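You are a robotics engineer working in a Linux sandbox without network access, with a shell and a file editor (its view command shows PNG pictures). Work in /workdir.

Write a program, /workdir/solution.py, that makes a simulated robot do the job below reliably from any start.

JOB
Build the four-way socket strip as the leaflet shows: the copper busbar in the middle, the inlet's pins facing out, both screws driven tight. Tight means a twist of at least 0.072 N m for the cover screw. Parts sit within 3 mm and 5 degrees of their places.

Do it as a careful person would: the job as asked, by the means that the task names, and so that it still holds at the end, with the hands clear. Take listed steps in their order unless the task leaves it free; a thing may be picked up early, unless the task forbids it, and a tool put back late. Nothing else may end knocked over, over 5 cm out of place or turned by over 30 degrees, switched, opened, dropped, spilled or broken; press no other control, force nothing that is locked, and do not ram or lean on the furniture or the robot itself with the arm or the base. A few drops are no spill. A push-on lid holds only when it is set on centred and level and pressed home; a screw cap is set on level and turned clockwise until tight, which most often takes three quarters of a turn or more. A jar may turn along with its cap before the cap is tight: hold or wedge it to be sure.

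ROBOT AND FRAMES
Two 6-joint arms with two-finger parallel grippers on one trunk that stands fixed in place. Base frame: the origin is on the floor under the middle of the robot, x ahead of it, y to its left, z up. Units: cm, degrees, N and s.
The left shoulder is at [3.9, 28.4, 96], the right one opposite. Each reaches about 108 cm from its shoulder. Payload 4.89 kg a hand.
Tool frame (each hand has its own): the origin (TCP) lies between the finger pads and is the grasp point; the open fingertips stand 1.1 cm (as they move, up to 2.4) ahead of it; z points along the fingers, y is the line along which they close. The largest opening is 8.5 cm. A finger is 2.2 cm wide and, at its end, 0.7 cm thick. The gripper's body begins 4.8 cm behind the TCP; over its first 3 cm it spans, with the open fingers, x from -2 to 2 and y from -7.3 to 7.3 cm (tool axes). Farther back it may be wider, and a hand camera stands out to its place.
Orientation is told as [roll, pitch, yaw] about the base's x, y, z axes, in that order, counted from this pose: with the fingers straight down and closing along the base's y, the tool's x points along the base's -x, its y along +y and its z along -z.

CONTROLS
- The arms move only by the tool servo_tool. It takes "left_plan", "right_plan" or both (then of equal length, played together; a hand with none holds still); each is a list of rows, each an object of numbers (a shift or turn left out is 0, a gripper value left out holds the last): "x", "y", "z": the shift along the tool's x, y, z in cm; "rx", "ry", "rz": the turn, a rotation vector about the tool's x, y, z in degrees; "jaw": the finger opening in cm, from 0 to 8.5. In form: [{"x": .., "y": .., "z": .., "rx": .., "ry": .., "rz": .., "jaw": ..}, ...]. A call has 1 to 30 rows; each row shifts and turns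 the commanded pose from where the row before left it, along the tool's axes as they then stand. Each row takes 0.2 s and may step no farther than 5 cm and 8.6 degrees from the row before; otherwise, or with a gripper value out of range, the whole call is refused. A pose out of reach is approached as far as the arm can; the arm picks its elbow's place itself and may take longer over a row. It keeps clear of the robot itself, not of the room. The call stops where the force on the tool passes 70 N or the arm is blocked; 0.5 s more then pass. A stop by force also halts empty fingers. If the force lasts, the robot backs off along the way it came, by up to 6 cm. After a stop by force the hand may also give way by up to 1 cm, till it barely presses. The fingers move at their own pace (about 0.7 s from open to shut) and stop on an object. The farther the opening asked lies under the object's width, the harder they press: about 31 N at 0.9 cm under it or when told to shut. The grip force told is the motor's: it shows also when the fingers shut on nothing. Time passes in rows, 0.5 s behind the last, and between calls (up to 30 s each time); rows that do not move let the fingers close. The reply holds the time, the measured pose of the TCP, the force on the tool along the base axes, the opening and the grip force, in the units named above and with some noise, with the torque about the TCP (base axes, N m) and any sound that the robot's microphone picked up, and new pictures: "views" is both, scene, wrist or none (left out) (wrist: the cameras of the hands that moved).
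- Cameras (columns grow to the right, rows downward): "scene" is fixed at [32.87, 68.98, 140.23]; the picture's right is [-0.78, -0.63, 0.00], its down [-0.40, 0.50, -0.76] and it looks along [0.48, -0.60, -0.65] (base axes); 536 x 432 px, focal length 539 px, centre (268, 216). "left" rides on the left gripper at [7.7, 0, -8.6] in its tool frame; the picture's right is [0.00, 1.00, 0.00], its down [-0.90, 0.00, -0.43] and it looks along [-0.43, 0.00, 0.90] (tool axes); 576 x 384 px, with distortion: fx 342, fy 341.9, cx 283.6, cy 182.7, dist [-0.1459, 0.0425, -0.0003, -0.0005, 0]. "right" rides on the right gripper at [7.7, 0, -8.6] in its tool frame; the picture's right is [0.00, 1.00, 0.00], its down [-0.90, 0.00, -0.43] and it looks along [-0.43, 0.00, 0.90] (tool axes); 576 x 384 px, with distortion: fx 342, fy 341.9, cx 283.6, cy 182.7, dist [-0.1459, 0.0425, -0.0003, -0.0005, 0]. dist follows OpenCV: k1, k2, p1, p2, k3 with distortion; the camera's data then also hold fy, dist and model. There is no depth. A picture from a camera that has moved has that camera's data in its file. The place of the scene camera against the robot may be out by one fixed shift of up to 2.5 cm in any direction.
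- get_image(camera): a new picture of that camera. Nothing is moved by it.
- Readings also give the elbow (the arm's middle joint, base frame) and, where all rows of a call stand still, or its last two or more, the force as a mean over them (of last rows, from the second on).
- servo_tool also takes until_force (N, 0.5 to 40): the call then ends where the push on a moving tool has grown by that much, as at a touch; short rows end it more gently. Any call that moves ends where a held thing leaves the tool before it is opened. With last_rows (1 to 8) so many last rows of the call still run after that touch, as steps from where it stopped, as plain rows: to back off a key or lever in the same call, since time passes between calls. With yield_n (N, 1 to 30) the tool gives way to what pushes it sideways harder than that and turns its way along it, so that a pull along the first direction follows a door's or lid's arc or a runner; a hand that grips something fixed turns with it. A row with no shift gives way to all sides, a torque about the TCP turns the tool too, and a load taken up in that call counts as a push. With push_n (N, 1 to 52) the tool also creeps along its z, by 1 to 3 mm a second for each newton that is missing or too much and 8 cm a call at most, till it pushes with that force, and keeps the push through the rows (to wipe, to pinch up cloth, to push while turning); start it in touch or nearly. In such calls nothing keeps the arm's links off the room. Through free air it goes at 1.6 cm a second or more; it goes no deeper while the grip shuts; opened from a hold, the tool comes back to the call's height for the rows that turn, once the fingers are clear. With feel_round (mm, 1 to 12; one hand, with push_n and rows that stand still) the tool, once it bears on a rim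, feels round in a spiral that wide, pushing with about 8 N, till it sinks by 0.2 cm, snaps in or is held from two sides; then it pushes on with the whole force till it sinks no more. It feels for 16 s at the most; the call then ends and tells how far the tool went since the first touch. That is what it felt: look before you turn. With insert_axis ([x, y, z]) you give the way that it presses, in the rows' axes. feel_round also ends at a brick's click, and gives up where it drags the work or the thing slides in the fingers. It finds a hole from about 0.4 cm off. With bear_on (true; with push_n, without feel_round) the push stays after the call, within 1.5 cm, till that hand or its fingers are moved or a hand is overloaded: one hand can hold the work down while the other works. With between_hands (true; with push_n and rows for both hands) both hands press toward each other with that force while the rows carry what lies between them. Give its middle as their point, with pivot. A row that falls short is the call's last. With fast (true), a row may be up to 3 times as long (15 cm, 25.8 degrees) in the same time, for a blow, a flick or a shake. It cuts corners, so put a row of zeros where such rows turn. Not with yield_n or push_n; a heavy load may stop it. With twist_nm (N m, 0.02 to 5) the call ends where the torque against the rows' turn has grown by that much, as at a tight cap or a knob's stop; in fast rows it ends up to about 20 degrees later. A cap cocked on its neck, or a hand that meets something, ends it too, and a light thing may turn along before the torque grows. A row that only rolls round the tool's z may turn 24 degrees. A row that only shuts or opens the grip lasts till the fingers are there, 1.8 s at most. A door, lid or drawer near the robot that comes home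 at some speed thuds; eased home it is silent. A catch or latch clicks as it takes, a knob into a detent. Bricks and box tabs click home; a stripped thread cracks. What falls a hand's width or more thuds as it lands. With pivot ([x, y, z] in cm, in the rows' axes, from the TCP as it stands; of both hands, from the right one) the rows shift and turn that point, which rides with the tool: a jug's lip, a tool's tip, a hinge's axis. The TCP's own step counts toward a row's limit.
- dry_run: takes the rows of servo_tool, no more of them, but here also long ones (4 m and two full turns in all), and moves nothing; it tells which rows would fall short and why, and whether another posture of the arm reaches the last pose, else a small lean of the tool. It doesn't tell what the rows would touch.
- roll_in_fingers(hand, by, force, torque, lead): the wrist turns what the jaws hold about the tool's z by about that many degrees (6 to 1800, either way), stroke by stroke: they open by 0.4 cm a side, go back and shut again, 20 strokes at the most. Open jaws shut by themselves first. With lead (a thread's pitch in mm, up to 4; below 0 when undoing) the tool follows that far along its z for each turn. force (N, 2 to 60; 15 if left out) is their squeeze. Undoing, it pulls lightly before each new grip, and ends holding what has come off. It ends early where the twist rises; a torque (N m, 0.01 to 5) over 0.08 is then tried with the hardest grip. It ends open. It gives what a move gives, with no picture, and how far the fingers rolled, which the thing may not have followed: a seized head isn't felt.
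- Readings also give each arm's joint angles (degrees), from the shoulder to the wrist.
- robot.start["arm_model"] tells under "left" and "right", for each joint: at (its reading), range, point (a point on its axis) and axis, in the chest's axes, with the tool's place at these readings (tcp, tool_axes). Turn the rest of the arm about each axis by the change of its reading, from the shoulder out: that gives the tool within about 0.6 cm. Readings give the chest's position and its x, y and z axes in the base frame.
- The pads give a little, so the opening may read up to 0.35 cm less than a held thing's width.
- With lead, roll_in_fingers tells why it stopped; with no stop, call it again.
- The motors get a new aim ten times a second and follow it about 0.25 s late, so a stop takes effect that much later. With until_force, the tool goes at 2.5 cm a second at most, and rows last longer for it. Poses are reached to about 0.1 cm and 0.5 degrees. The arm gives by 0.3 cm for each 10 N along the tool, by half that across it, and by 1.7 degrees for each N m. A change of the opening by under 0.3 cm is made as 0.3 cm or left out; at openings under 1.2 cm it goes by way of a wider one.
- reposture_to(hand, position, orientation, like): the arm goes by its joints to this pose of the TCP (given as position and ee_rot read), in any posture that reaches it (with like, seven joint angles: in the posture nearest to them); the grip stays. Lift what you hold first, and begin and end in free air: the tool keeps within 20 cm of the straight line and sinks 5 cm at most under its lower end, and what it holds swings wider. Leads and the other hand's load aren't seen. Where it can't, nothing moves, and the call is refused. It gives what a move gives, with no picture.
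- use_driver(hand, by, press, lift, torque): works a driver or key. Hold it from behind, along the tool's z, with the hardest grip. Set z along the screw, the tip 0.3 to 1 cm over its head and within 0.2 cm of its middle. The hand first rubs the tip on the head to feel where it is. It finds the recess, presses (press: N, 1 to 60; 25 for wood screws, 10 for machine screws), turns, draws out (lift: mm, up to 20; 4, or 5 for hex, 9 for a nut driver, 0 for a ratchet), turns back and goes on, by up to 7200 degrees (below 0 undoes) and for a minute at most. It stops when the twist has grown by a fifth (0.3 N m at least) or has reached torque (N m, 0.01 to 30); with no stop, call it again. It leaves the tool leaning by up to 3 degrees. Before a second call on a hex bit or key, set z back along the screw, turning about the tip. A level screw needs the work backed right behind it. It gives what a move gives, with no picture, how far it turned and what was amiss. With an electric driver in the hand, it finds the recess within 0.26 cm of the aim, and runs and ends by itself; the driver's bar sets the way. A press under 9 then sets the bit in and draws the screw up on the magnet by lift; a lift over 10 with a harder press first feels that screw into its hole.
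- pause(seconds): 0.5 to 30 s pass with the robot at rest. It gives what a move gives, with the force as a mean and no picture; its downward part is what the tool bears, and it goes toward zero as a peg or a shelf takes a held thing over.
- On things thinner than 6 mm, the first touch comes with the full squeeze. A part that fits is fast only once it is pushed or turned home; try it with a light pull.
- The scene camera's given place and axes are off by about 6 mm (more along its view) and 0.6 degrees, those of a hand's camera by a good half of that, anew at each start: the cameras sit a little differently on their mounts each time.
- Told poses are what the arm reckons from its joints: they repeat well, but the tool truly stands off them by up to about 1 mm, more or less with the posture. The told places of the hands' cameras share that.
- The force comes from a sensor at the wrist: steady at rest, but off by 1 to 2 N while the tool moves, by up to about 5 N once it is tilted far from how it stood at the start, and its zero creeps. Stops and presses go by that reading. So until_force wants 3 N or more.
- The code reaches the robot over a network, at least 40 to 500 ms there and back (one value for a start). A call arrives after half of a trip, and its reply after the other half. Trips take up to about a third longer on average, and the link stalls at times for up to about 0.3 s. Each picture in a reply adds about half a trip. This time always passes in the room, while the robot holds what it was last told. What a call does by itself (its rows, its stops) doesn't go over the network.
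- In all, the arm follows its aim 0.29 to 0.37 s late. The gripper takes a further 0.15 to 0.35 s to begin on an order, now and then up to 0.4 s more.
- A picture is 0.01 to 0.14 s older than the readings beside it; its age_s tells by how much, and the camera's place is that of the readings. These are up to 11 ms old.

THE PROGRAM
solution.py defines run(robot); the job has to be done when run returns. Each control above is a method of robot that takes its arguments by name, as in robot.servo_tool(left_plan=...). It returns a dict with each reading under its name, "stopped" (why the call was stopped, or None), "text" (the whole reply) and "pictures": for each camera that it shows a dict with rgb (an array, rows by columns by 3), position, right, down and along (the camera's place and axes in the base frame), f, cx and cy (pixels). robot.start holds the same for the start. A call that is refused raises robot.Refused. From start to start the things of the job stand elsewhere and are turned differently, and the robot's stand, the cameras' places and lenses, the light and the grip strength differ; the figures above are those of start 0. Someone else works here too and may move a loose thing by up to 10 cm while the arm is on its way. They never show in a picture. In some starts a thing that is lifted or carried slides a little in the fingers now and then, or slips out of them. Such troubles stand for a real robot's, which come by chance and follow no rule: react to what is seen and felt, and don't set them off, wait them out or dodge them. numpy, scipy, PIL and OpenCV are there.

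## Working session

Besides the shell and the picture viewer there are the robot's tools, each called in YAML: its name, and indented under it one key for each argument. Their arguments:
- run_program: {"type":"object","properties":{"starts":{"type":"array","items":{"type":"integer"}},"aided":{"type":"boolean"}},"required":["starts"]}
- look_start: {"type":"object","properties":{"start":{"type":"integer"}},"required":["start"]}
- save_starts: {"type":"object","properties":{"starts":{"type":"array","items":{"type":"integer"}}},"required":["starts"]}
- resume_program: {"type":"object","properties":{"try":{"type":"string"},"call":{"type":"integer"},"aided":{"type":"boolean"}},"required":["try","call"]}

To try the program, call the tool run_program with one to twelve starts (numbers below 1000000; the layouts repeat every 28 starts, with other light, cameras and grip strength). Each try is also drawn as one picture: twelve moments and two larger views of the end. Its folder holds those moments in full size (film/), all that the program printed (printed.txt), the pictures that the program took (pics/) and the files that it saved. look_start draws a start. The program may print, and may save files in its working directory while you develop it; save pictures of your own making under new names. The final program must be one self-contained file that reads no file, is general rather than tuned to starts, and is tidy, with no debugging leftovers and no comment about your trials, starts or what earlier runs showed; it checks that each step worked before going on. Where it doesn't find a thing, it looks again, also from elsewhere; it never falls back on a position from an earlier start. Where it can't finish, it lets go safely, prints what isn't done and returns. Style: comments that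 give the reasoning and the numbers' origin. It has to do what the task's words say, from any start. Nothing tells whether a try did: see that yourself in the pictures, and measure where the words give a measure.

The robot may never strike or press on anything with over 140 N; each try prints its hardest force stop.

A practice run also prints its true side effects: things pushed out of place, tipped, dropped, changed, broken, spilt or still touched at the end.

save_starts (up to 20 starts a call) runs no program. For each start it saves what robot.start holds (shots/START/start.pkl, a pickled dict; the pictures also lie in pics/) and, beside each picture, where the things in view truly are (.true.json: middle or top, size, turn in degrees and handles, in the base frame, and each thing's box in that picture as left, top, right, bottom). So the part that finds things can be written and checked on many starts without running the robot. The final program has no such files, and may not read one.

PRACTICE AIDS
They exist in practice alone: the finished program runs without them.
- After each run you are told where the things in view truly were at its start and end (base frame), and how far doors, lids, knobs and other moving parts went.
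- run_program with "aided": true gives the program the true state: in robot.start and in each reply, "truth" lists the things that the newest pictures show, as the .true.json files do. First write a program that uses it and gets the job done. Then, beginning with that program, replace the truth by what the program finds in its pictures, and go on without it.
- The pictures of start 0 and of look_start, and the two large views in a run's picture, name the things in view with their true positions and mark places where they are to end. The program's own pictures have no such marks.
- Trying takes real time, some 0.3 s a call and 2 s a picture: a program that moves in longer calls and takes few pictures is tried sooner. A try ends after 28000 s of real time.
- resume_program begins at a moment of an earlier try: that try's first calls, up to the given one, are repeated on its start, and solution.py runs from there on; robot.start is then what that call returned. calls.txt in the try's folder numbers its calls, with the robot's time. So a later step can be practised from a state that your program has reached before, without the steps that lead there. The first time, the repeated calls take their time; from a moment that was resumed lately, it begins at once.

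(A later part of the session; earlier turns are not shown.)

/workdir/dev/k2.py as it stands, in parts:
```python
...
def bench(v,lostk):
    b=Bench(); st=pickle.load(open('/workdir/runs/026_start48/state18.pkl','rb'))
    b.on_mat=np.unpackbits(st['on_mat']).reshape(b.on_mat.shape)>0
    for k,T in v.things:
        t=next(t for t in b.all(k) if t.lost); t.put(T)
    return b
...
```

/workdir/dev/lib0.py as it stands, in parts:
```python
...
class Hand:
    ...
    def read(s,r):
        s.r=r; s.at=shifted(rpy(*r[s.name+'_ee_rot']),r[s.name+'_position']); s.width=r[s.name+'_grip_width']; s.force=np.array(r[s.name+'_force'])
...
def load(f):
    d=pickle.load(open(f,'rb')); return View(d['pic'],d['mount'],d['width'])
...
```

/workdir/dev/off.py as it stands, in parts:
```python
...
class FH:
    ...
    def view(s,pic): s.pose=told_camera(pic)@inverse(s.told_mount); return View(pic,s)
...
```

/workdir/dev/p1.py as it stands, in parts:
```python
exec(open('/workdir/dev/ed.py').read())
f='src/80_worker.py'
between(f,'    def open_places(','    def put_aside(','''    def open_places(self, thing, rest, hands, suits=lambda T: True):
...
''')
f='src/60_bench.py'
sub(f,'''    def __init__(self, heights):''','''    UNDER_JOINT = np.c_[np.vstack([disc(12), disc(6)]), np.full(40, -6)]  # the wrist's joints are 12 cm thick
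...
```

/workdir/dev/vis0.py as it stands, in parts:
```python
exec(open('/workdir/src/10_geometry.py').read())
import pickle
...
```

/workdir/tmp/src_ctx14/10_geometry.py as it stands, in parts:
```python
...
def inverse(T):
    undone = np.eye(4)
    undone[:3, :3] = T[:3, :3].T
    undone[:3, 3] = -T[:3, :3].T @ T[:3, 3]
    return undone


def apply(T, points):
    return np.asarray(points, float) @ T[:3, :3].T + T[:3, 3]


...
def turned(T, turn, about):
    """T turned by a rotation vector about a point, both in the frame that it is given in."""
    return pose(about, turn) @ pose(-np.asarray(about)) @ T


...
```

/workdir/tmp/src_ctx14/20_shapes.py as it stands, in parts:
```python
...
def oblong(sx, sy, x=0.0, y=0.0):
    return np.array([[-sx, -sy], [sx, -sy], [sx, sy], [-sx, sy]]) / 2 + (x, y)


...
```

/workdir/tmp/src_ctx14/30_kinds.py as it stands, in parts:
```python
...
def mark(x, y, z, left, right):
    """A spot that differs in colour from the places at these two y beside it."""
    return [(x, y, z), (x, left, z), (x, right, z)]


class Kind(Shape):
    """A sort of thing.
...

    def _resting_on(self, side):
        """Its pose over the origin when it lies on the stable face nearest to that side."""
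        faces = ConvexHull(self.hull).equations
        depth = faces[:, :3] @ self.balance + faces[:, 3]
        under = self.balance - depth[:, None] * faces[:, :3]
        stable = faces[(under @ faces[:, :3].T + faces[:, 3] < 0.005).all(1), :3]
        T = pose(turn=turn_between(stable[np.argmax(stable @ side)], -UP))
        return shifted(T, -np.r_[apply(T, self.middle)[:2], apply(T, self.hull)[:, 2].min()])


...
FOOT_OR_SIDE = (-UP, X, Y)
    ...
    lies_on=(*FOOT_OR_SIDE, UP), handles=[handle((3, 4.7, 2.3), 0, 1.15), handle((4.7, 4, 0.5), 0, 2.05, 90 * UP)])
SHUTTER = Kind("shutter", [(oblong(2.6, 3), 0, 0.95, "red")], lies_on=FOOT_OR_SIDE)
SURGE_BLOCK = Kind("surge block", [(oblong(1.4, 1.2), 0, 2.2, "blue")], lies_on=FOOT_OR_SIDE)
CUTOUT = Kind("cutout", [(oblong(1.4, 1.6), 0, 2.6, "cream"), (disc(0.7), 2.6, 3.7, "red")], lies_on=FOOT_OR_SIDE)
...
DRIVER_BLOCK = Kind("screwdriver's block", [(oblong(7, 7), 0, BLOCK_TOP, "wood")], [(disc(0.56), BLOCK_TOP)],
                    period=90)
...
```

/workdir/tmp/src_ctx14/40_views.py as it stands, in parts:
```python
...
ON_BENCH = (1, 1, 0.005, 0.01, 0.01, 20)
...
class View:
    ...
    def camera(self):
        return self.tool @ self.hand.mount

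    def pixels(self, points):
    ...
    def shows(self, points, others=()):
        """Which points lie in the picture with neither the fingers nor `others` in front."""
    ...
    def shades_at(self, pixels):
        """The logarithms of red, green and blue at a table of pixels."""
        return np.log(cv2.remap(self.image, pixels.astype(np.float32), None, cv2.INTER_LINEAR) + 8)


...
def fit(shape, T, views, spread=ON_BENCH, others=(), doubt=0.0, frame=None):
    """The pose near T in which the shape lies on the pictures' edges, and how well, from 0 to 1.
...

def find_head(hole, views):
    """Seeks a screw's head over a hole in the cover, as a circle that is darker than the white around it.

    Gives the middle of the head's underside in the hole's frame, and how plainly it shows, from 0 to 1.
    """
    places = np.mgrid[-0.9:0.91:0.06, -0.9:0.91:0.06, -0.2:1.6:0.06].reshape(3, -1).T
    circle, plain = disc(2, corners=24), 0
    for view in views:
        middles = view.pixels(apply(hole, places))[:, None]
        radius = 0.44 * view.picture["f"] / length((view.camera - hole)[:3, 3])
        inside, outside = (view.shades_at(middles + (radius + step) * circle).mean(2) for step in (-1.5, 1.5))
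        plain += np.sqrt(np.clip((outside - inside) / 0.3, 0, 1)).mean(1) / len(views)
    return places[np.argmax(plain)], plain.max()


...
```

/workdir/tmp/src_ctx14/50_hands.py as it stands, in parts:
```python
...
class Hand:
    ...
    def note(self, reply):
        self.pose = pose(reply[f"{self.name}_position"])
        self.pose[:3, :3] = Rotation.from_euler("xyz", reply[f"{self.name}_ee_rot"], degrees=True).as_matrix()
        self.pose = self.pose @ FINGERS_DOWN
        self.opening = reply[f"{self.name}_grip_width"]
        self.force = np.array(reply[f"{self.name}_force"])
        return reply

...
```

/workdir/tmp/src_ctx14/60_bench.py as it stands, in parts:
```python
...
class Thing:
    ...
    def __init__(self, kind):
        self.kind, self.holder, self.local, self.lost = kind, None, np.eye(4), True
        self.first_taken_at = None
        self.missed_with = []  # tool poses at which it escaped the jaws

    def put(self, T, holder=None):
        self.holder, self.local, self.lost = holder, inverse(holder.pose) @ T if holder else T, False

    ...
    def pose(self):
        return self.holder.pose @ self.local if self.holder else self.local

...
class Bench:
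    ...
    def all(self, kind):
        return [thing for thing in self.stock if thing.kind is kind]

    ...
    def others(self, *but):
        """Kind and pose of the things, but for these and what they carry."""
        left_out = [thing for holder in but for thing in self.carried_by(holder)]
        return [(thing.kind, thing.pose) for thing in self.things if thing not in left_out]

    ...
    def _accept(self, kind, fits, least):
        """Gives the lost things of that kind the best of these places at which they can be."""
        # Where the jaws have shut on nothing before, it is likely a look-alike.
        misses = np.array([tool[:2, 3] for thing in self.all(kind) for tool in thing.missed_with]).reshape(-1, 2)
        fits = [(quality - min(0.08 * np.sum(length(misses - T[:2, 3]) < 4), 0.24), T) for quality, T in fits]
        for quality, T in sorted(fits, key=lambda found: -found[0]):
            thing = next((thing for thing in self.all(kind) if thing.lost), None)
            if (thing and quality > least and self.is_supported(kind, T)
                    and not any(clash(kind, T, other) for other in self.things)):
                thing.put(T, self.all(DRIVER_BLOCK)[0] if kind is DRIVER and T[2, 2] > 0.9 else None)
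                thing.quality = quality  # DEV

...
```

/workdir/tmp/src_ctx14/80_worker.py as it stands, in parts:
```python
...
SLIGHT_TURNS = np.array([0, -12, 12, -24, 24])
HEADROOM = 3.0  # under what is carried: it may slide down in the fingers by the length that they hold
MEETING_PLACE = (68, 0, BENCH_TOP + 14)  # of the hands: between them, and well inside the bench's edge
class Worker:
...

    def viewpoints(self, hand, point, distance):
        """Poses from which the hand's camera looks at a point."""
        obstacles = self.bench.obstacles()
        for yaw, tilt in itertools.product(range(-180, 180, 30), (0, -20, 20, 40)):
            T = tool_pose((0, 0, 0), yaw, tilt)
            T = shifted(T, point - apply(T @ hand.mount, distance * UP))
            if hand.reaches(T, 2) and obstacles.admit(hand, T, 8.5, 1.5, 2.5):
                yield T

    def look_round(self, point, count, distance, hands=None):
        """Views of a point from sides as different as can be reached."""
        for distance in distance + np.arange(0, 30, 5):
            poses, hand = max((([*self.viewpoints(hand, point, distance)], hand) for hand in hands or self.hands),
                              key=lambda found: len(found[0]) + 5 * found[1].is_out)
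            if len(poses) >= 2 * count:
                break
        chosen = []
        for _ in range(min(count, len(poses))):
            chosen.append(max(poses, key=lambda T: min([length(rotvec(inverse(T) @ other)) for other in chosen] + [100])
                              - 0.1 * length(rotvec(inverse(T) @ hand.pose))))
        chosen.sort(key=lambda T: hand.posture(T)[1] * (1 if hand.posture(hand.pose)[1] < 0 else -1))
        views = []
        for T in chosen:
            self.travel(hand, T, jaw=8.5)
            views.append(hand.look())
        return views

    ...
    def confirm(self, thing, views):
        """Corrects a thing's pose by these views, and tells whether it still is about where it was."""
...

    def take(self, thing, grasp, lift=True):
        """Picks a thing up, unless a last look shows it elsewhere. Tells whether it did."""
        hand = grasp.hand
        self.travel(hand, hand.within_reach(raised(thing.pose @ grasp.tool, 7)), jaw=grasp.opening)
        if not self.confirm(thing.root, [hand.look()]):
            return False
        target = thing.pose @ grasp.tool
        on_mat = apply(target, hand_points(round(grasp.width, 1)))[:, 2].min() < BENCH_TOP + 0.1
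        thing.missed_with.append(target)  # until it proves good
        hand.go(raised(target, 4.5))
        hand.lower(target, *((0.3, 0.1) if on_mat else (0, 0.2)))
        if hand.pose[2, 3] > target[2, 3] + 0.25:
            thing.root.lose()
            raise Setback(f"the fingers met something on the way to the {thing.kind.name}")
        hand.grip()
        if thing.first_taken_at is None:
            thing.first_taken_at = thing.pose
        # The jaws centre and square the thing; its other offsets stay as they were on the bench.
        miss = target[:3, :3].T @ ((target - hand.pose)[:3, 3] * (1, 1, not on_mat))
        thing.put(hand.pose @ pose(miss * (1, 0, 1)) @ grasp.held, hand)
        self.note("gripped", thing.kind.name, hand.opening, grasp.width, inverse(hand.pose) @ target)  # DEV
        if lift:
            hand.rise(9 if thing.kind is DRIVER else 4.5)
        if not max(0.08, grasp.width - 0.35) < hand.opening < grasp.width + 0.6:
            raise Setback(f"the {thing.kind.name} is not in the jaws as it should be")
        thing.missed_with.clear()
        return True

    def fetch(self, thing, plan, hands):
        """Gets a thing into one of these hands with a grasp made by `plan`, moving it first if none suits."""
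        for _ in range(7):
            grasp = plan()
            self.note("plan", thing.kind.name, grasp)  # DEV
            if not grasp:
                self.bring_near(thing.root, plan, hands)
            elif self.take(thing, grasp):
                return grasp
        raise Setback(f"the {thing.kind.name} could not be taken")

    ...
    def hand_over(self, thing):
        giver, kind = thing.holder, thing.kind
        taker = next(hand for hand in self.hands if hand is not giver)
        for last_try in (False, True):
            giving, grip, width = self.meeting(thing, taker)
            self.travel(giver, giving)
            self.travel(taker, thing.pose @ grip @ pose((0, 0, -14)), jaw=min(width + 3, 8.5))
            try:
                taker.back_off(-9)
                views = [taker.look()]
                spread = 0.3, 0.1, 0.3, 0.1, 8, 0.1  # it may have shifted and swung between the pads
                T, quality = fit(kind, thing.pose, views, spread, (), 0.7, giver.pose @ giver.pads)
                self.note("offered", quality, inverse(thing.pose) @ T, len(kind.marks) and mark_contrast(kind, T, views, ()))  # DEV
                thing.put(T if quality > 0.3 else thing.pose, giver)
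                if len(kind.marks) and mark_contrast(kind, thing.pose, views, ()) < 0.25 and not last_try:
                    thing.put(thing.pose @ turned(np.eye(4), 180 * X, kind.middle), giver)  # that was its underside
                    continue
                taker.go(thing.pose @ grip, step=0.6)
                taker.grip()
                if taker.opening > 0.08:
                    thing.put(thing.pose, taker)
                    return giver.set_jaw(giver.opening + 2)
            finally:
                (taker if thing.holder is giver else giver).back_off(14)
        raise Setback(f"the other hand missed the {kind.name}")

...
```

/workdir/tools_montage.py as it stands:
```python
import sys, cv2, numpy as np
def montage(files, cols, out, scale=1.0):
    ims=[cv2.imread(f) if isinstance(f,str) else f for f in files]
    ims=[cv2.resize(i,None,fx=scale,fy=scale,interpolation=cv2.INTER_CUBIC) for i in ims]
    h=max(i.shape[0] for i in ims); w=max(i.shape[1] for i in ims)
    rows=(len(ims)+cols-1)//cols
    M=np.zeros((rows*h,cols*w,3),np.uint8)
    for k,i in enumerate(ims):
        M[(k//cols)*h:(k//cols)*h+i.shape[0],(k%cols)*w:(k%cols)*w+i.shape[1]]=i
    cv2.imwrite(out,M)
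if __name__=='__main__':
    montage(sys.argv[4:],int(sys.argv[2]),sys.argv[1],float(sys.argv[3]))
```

View /workdir/tmp/a.png

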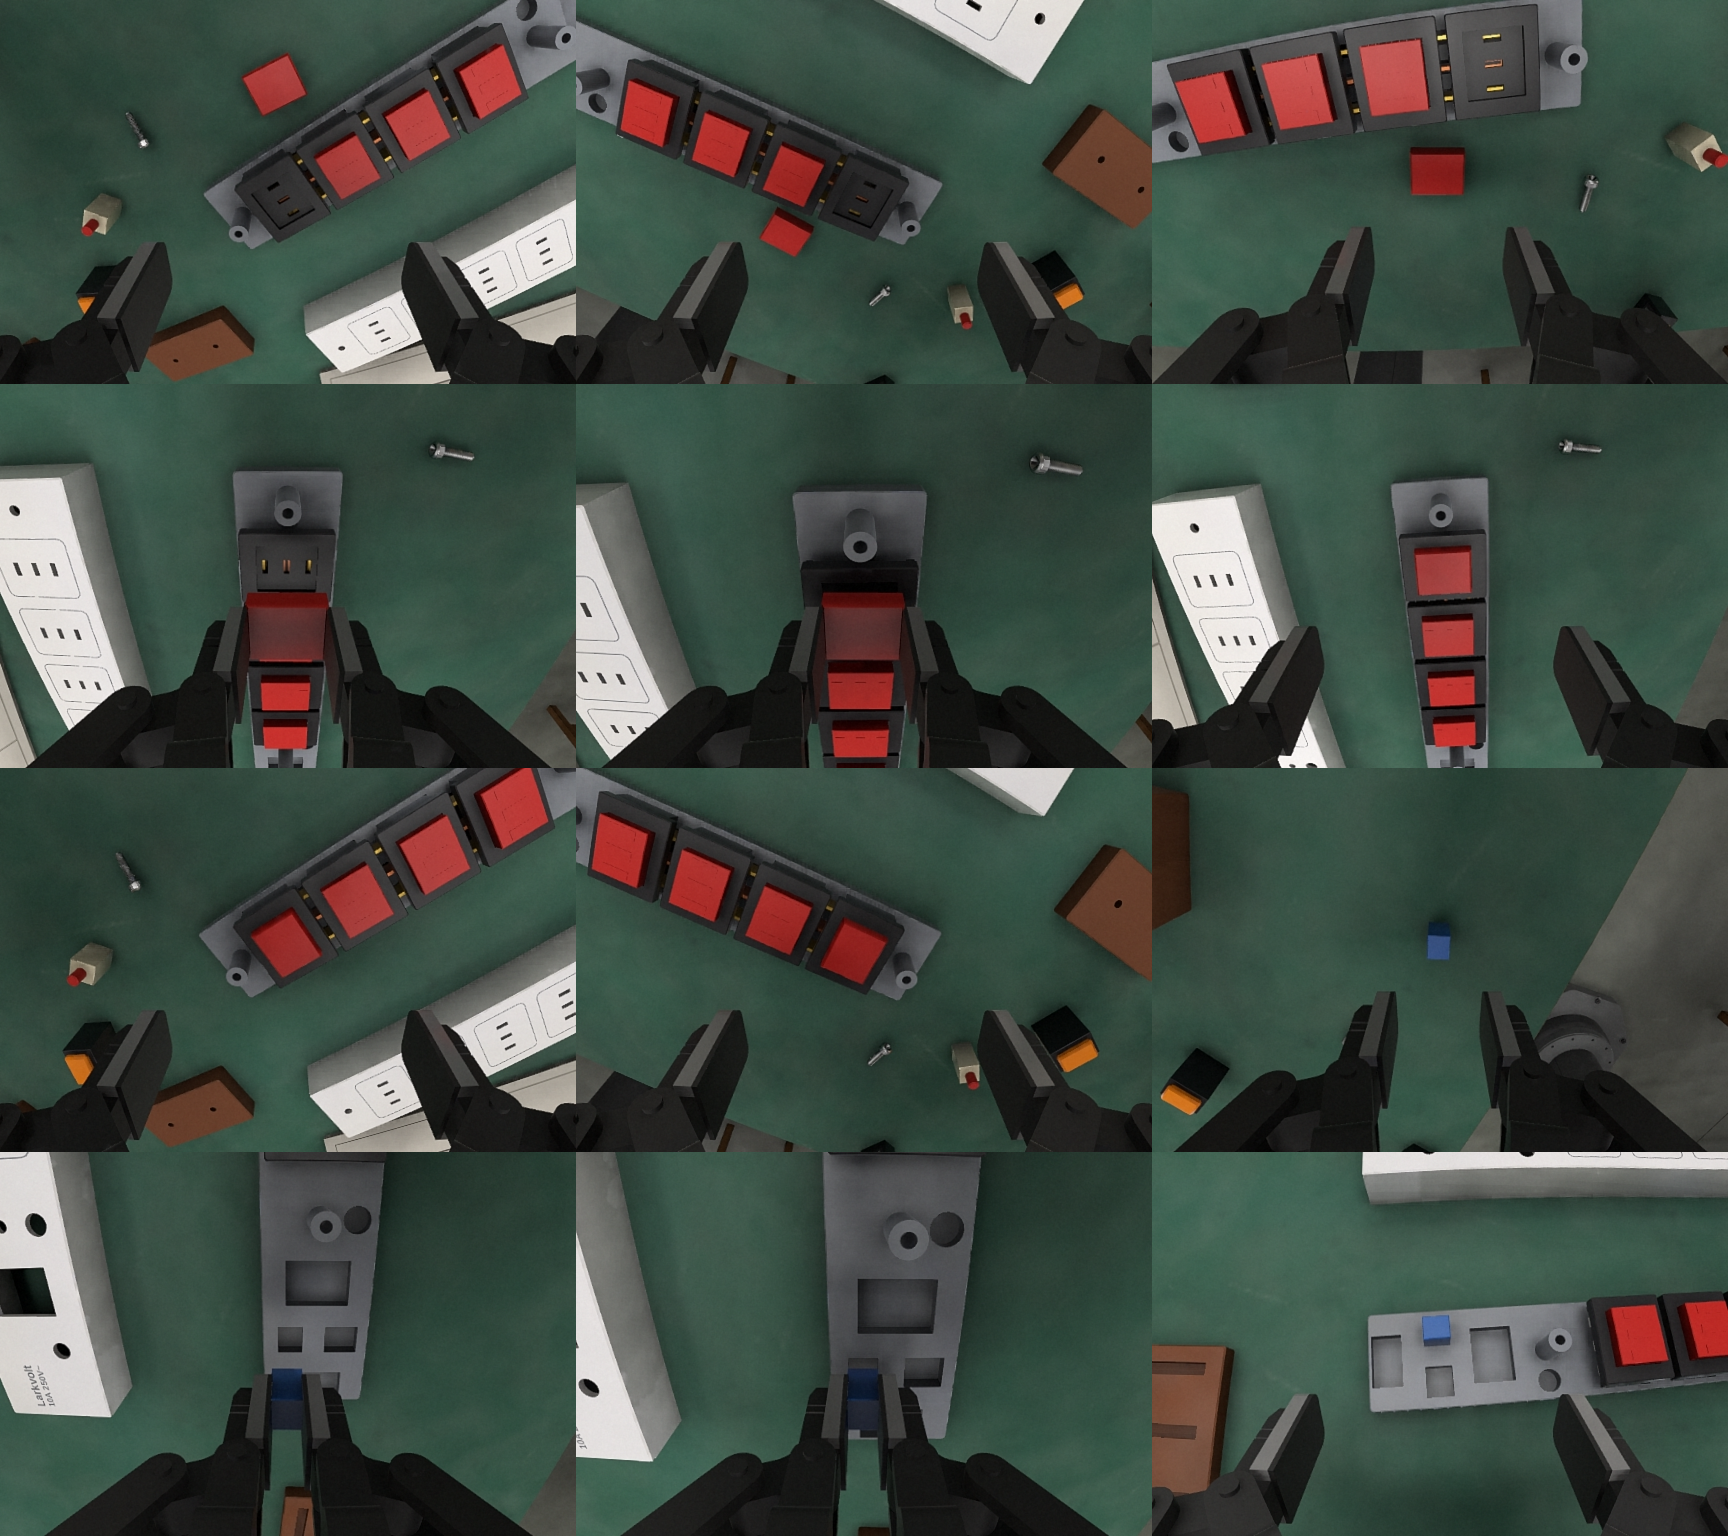

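```bash
cd /workdir && python3 - <<'P'
import cv2,numpy as np
from tools_montage import montage
ims=[]
for n in (346,349,369,372,396,399,441,444):
    im=cv2.imread(f'runs/072_start214/pics/{n}_right.png')[180:340,210:370]
    im=np.clip(255*(im/255.)**.6,0,255).astype(np.uint8); ims.append(cv2.resize(im,None,fx=3,fy=3,interpolation=cv2.INTER_CUBIC))
montage(ims,4,'tmp/a.png')
P
```

```text
(no output)
```

View /workdir/tmp/a.png

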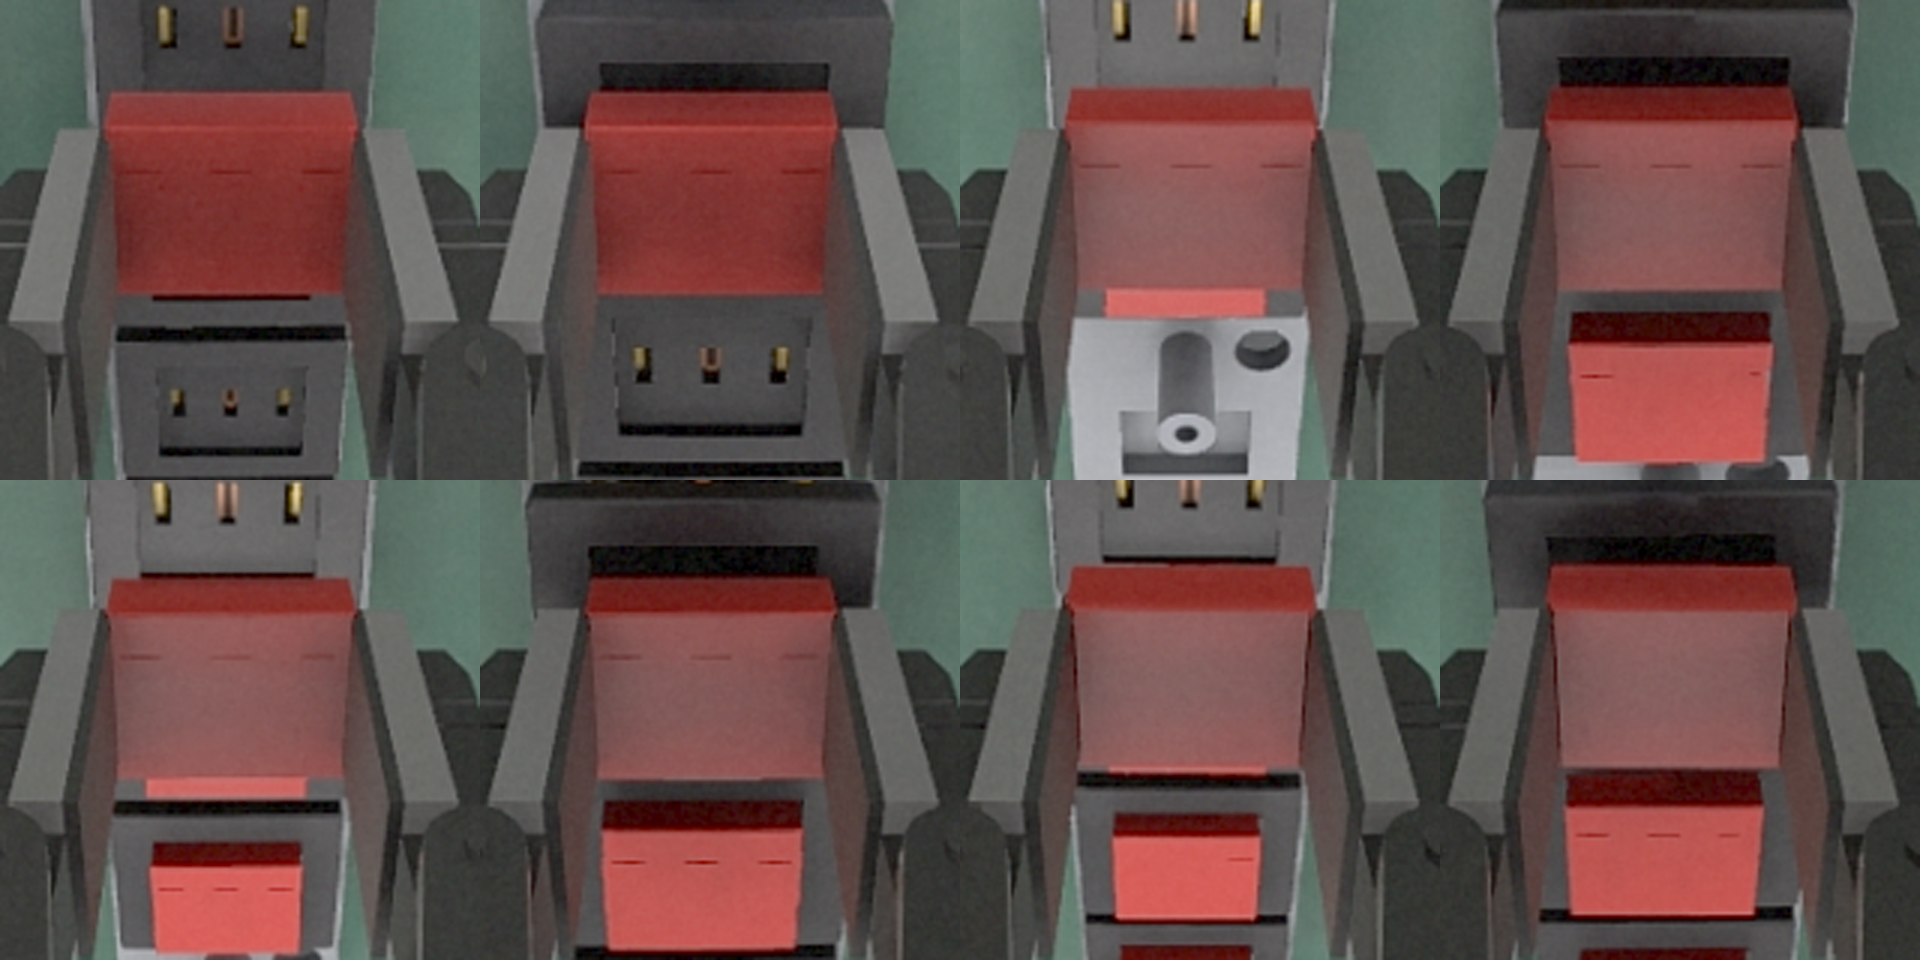

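```bash
cd /workdir && export OMP_NUM_THREADS=1 OPENBLAS_NUM_THREADS=1 && cat > dev/k33.py <<'P'
import pickle,numpy as np,cv2
from tools_montage import montage
D=sum((pickle.load(open(f'/workdir/tmp/ribs{k}.pkl','rb')) for k in (0,1)),[])
print(len(D))
ys,xs=np.arange(-1.7,1.7,.02),np.arange(-1.2,1.21,.04)
ims=[]
for sel in (lambda e:abs(e[0])/e[2]>.45, lambda e:e[1]/e[2]>.55):
    A=[]
    for d in D:
        if sel(d[2]):
            a=d[3][...,0].astype(np.float32); a=a if d[2][0]>0 else a[:,::-1]
            A.append(a-np.median(a))
    m=np.mean(A,0); print(len(A))
    if not ims:
        p=np.mean([m[np.abs(ys-c)<.18].mean(0) for c in (-1.1,0,1.1)],0); print(dict(zip(xs.round(2)[40:56],(1000*p[40:56]).round())))
        k=np.argmin(p[40:52])+40; print(dict(zip(ys.round(2)[10:160:3],(1000*((m[:,k-5]+m[:,k+5])/2-m[:,k])[10:160:3]).round())))
    else:
        p=m[:,15:46].mean(1); print(dict(zip(ys.round(2)[30:165:2],(1000*p[30:165:2]).round())))
    ims.append(cv2.cvtColor(cv2.resize(np.clip(128+m*2000,0,255).astype(np.uint8),(61*8,170*4)),cv2.COLOR_GRAY2BGR))
montage(ims,2,'tmp/a.png')
P
PYTHONPATH=. python3 dev/k33.py | sed 's/np.float[0-9]*//g; s/[()]//g'
```

```text
Traceback (most recent call last):
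  File "/workdir/dev/k33.py", line 1, in <module>
    import pickle,numpy as np,cv2
ModuleNotFoundError: No module named 'cv2'
```

View /workdir/tmp/a.png

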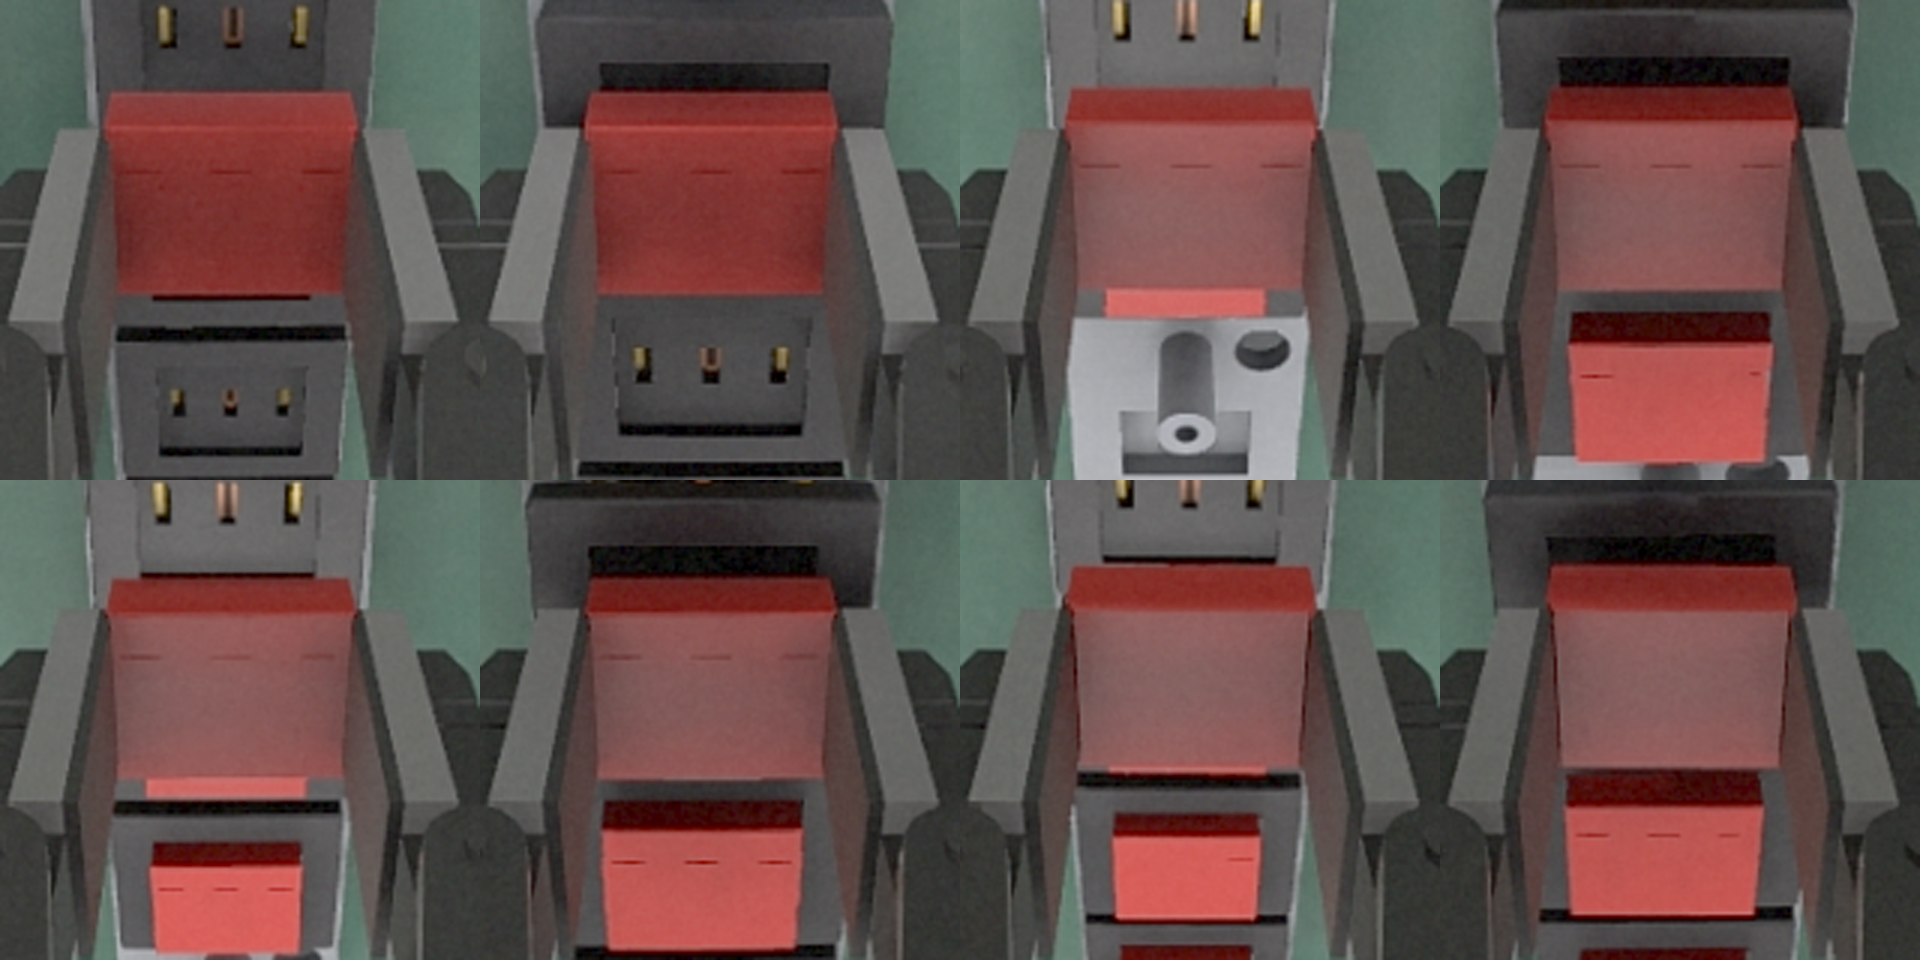

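```bash
cd /workdir && export OMP_NUM_THREADS=1 OPENBLAS_NUM_THREADS=1 && sed -i '1i import sys; sys.path.insert(0,"/workdir")' dev/k33.py && python3 dev/k33.py | sed 's/np.float[0-9]*//g; s/[()]//g'
```

```text
1124
403
{0.4: 5.0, 0.44: 4.0, 0.48: 3.0, 0.52: -0.0, 0.56: -6.0, 0.6: -15.0, 0.64: -27.0, 0.68: -34.0, 0.72: -30.0, 0.76: -18.0, 0.8: -8.0, 0.84: -2.0, 0.88: 1.0, 0.92: 2.0, 0.96: 3.0, 1.0: 3.0}
{-1.5: 2.0, -1.44: 5.0, -1.38: 12.0, -1.32: 23.0, -1.26: 30.0, -1.2: 33.0, -1.14: 35.0, -1.08: 36.0, -1.02: 35.0, -0.96: 32.0, -0.9: 26.0, -0.84: 16.0, -0.78: 7.0, -0.72: 3.0, -0.66: 1.0, -0.6: 0.0, -0.54: 0.0, -0.48: 1.0, -0.42: 1.0, -0.36: 3.0, -0.3: 9.0, -0.24: 21.0, -0.18: 32.0, -0.12: 37.0, -0.06: 38.0, 0.0: 39.0, 0.06: 38.0, 0.12: 36.0, 0.18: 31.0, 0.24: 20.0, 0.3: 9.0, 0.36: 3.0, 0.42: 1.0, 0.48: 1.0, 0.54: 0.0, 0.6: 0.0, 0.66: 0.0, 0.72: 1.0, 0.78: 6.0, 0.84: 16.0, 0.9: 30.0, 0.96: 37.0, 1.02: 39.0, 1.08: 39.0, 1.14: 38.0, 1.2: 38.0, 1.26: 34.0, 1.32: 24.0, 1.38: 12.0, 1.44: 5.0}
160
{-1.1: 22.0, -1.06: 20.0, -1.02: 15.0, -0.98: 8.0, -0.94: -4.0, -0.9: -15.0, -0.86: -21.0, -0.82: -15.0, -0.78: -4.0, -0.74: 7.0, -0.7: 14.0, -0.66: 18.0, -0.62: 20.0, -0.58: 21.0, -0.54: 21.0, -0.5: 21.0, -0.46: 21.0, -0.42: 21.0, -0.38: 20.0, -0.34: 19.0, -0.3: 19.0, -0.26: 18.0, -0.22: 18.0, -0.18: 17.0, -0.14: 16.0, -0.1: 15.0, -0.06: 14.0, -0.02: 13.0, 0.02: 11.0, 0.06: 7.0, 0.1: -0.0, 0.14: -10.0, 0.18: -22.0, 0.22: -31.0, 0.26: -30.0, 0.3: -19.0, 0.34: -7.0, 0.38: 1.0, 0.42: 6.0, 0.46: 8.0, 0.5: 9.0, 0.54: 9.0, 0.58: 9.0, 0.62: 9.0, 0.66: 8.0, 0.7: 8.0, 0.74: 7.0, 0.78: 7.0, 0.82: 6.0, 0.86: 5.0, 0.9: 4.0, 0.94: 4.0, 0.98: 3.0, 1.02: 2.0, 1.06: 1.0, 1.1: -1.0, 1.14: -3.0, 1.18: -8.0, 1.22: -15.0, 1.26: -25.0, 1.3: -38.0, 1.34: -50.0, 1.38: -65.0, 1.42: -97.0, 1.46: -166.0, 1.5: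 -282.0, 1.54: -441.0, 1.58: -612.0}
```

View /workdir/tmp/a.png

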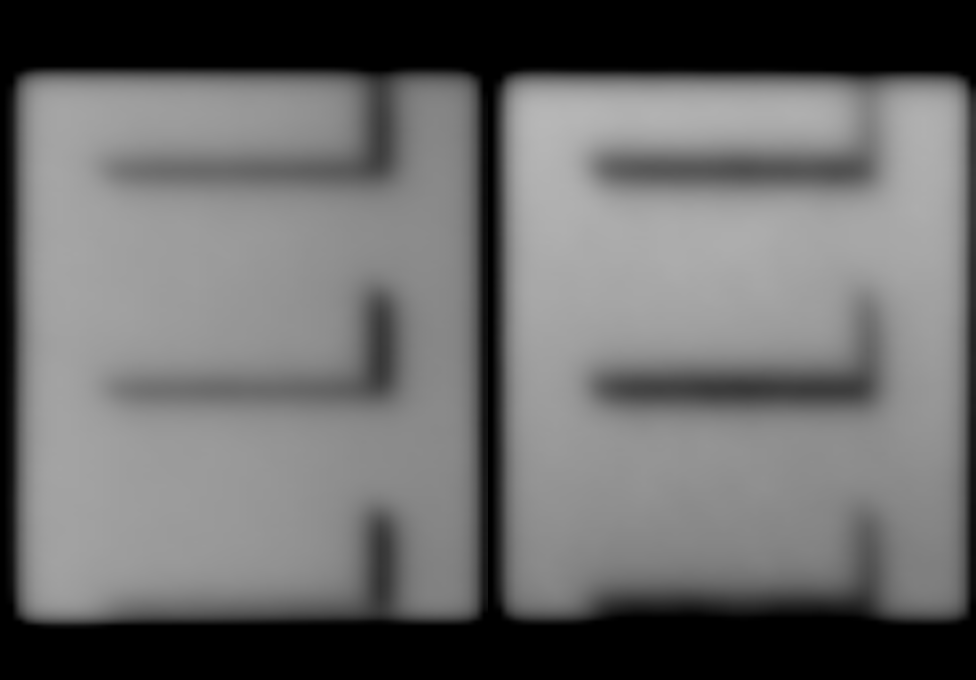

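```bash
cd /workdir && cat dev/ed.py && python3 - <<'P'
import sys; sys.path.insert(0,'dev')
def sub(f,a,b):
    p='/workdir/src/'+f; s=open(p).read(); assert s.count(a)==1,(f,a,s.count(a)); open(p,'w').write(s.replace(a,b))
sub('30_kinds.py','''SHUTTER = Kind("shutter", [(oblong(2.6, 3), 0, 0.95, "red")], lies_on=FOOT_OR_SIDE)
''','''SHUTTER = Kind("shutter", [(oblong(2.6, 3), 0, 0.95, "red")], lies_on=(*FOOT_OR_SIDE, UP))
RIBS = np.array(  # marks on those flanks and ends of the three ribs on a shutter's top which face +y and +x
    [mark(x, y, 0.95, y - 0.22, y + 0.22) for y in (-0.86, 0.24) for x in np.linspace(-0.5, 0.5, 12)]
    + [[(x, y, 0.95) for x in (0.68, 0.46, 0.9)] for rib in (-1.1, 0, 1.1) for y in rib + np.linspace(-0.15, 0.15, 6)])
''')
sub('30_kinds.py','''    def _resting_on(self, side):
''','''    def upside_down(self, T):
        return T @ turned(np.eye(4), 180 * X, self.middle)

    def _resting_on(self, side):
''')
sub('80_worker.py','''thing.put(thing.pose @ turned(np.eye(4), 180 * X, kind.middle), giver)  # that was its underside''',
 '''thing.put(kind.upside_down(thing.pose), giver)  # that was its underside''')
sub('40_views.py','''def find_head(hole, views):
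''','''def rib_contrast(T, view, others):
    """How much darker a shutter at T is where ribs would face the camera: within 0.004 if it has none on top.

    They are too low to show as more than hairlines, so many points are averaged, after a fit to this very view.
    """
    T, _ = fit(SHUTTER, T, [view], ON_BENCH, others, 0.3)
    eye = apply(inverse(T), view.camera[:3, 3])
    points = apply(T, RIBS * (*np.sign(eye[:2]), 1))
    red = view.shades_at(view.pixels(points))[..., 0]
    shown = view.shows(points.reshape(-1, 3), others).reshape(-1, 3).all(1)
    return np.mean(shown * (red[:, 1:].mean(1) - red[:, 0]))


def find_head(hole, views):
''')
sub('60_bench.py','''        self.first_taken_at = None
''','''        self.first_taken_at, self.times_turned_over = None, 0
''')
sub('60_bench.py','''                thing.put(T, self.all(DRIVER_BLOCK)[0] if''','''                if kind is SHUTTER and T[:3, 2] @ thing.pose[:3, 2] < 0:  # its outline is the same either way up
                    T = kind.upside_down(T)
                thing.put(T, self.all(DRIVER_BLOCK)[0] if''')
sub('80_worker.py','''    def viewpoints(self, hand, point, distance):''','''    def viewpoints(self, hand, point, distance, tilts):''')
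sub('80_worker.py','''itertools.product(range(-180, 180, 30), (0, -20, 20, 40)):''','''itertools.product(range(-180, 180, 30), tilts):''')
sub('80_worker.py','''    def look_round(self, point, count, distance, hands=None):''','''    def look_round(self, point, count, distance, hands=None, tilts=(0, -20, 20, 40)):''')
sub('80_worker.py','''            poses, hand = max((([*self.viewpoints(hand, point, distance)], hand) for hand in hands or self.hands),
                              key=lambda found: len(found[0]) + 5 * found[1].is_out)
''','''            choices = [([*self.viewpoints(hand, point, distance, tilts)], hand) for hand in hands or self.hands]
            poses, hand = max(choices, key=lambda found: len(found[0]) + 5 * found[1].is_out)
''')
sub('80_worker.py','''    def take(self, thing, grasp, lift=True):
''','''    def is_right_side_up(self, thing):
        """Looks for the ribs of a shutter that has been handled, and so may have tumbled; notes if they are under it.

        Should neither of its sides show any, the first one is taken for its top after all.
        """
        if thing.kind is not SHUTTER or thing.first_taken_at is None or thing.times_turned_over == 2:
            return True
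        views = self.look_round(thing.middle, 3, 17, tilts=GLANCING)
        if not self.confirm(thing, views):
            return False
        self.note("ribs", *[f"{rib_contrast(thing.pose, view, self.bench.others(thing)):.4f}" for view in views], *[apply(inverse(thing.pose), view.camera[:3, 3]) for view in views])  # DEV
        if sum(rib_contrast(thing.pose, view, self.bench.others(thing)) for view in views) > 0.008 * len(views):
            return True
        thing.put(SHUTTER.upside_down(thing.pose))
        thing.times_turned_over += 1
        return False

    def take(self, thing, grasp, lift=True):
''')
sub('80_worker.py','''            elif self.take(thing, grasp):
                return grasp
''','''            elif self.is_right_side_up(thing) and self.take(thing, grasp):
                return grasp
''')
sub('80_worker.py','''HEADROOM = 3.0 ''','''GLANCING = (-12, -20, -28)  # tilts at which the camera looks across the bench rather than down on it
HEADROOM = 3.0 ''')
P
grep -n "viewpoints" src/*.py dev/plan1.py; cat dev/plan1.py
```

```text
def sub(f,a,b):
    f='/workdir/'+f; s=open(f).read(); assert s.count(a)==1,(f,a,s.count(a)); open(f,'w').write(s.replace(a,b))
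def between(f,a,b,new):
    f='/workdir/'+f; s=open(f).read(); assert s.count(a)==1,(f,a,s.count(a)); i=s.index(a); j=s.index(b,i+1) if b else len(s); open(f,'w').write(s[:i]+new+s[j:])
src/80_worker.py:50:    def viewpoints(self, hand, point, distance, tilts):
src/80_worker.py:62:            choices = [([*self.viewpoints(hand, point, distance, tilts)], hand) for hand in hands or self.hands]
exec(open('/workdir/dev/off.py').read())
class Rb: start=_st; Refused=KeyError
def world(s):
    w=Assembly(Rb); w.note=lambda *a:None
    for n,T in pickle.load(open(f'/workdir/tmp/found{s}.pkl','rb')): next(t for t in w.bench.all(KN[n]) if t.lost).put(T)
    r=np.load(f'/workdir/tmp/room{s}.npz'); w.bench.on_mat,w.bench.clutter=r['on_mat'],r['clutter']
    w.line=[]; w.driving_hand=w.hands[1]; dr=w.driver; dr.put(dr.pose,w.block); w.travel=lambda *a:None
    def drive(screw,seat):
        hand=w.driving_hand
        if dr.holder is not hand: w.fetch(dr, lambda: plan_grasp(w.bench, [hand], dr, DRIVER.alike(raised(dr.pose, 5)), (0,)),[hand])
    w.drive=drive
    def take(thing,g,lift=True):
        if thing.first_taken_at is None: thing.first_taken_at=thing.pose
        T=thing.pose@g.tool; w.g=g; w.desc=f'{g.hand.name[0]}{yaw_and_tilt(T)[1]:.0f}'
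        sk=length(rotvec(inverse(T@g.held)@thing.pose))
        if abs(sk)>3: w.desc+=f's{sk:.0f}'
        w.last=g.hand; g.hand.pose=T; thing.put(T@g.held,g.hand); return True
    def set_down(thing,goal): d=length(goal[:2,3]-thing.pose[:2,3]); thing.put(goal); w.line.append(f'({thing.kind.name[:2]}{thing.kind.name[-1]}:{w.desc}>{d:.0f})')
    def push_in(part,seat):
        part.put(seat.pose); T=inverse(w.g.held); tip=apply(T,[0,0,tip_reach(w.g.width)])
        if part.kind in (COVER,SCREW) or VERB: w.line.append(f'{part.kind.name[:3]}:{w.desc}'+(f'@{tip[2]:.1f}' if VERB else ''))
    def let_go(thing,goal): w.desc+='S'; set_down(thing,goal)
    w.let_go=let_go
    for h in w.hands: h.go=lambda *a,**k:None
    def attempt(name,step): step()
    w.take,w.set_down,w.push_in,w.survey,w.attempt=take,set_down,push_in,lambda:None,attempt
    w.close_cover=w.look_for=w.free_hands=w.check_parts=lambda *a:None; w.inspect=lambda p,s:p.put(s.pose,s.holder)
    return w
VERB=len(sys.argv)<4
if __name__=='__main__':
  for s in map(int,sys.argv[1:]):
    w=world(s); t=time.time()
    try: w.work()
    except Setback as e: w.line.append('!!'+str(e))
    print(s,f'{time.time()-t:.0f}s',' '.join(w.line),flush=True)
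```

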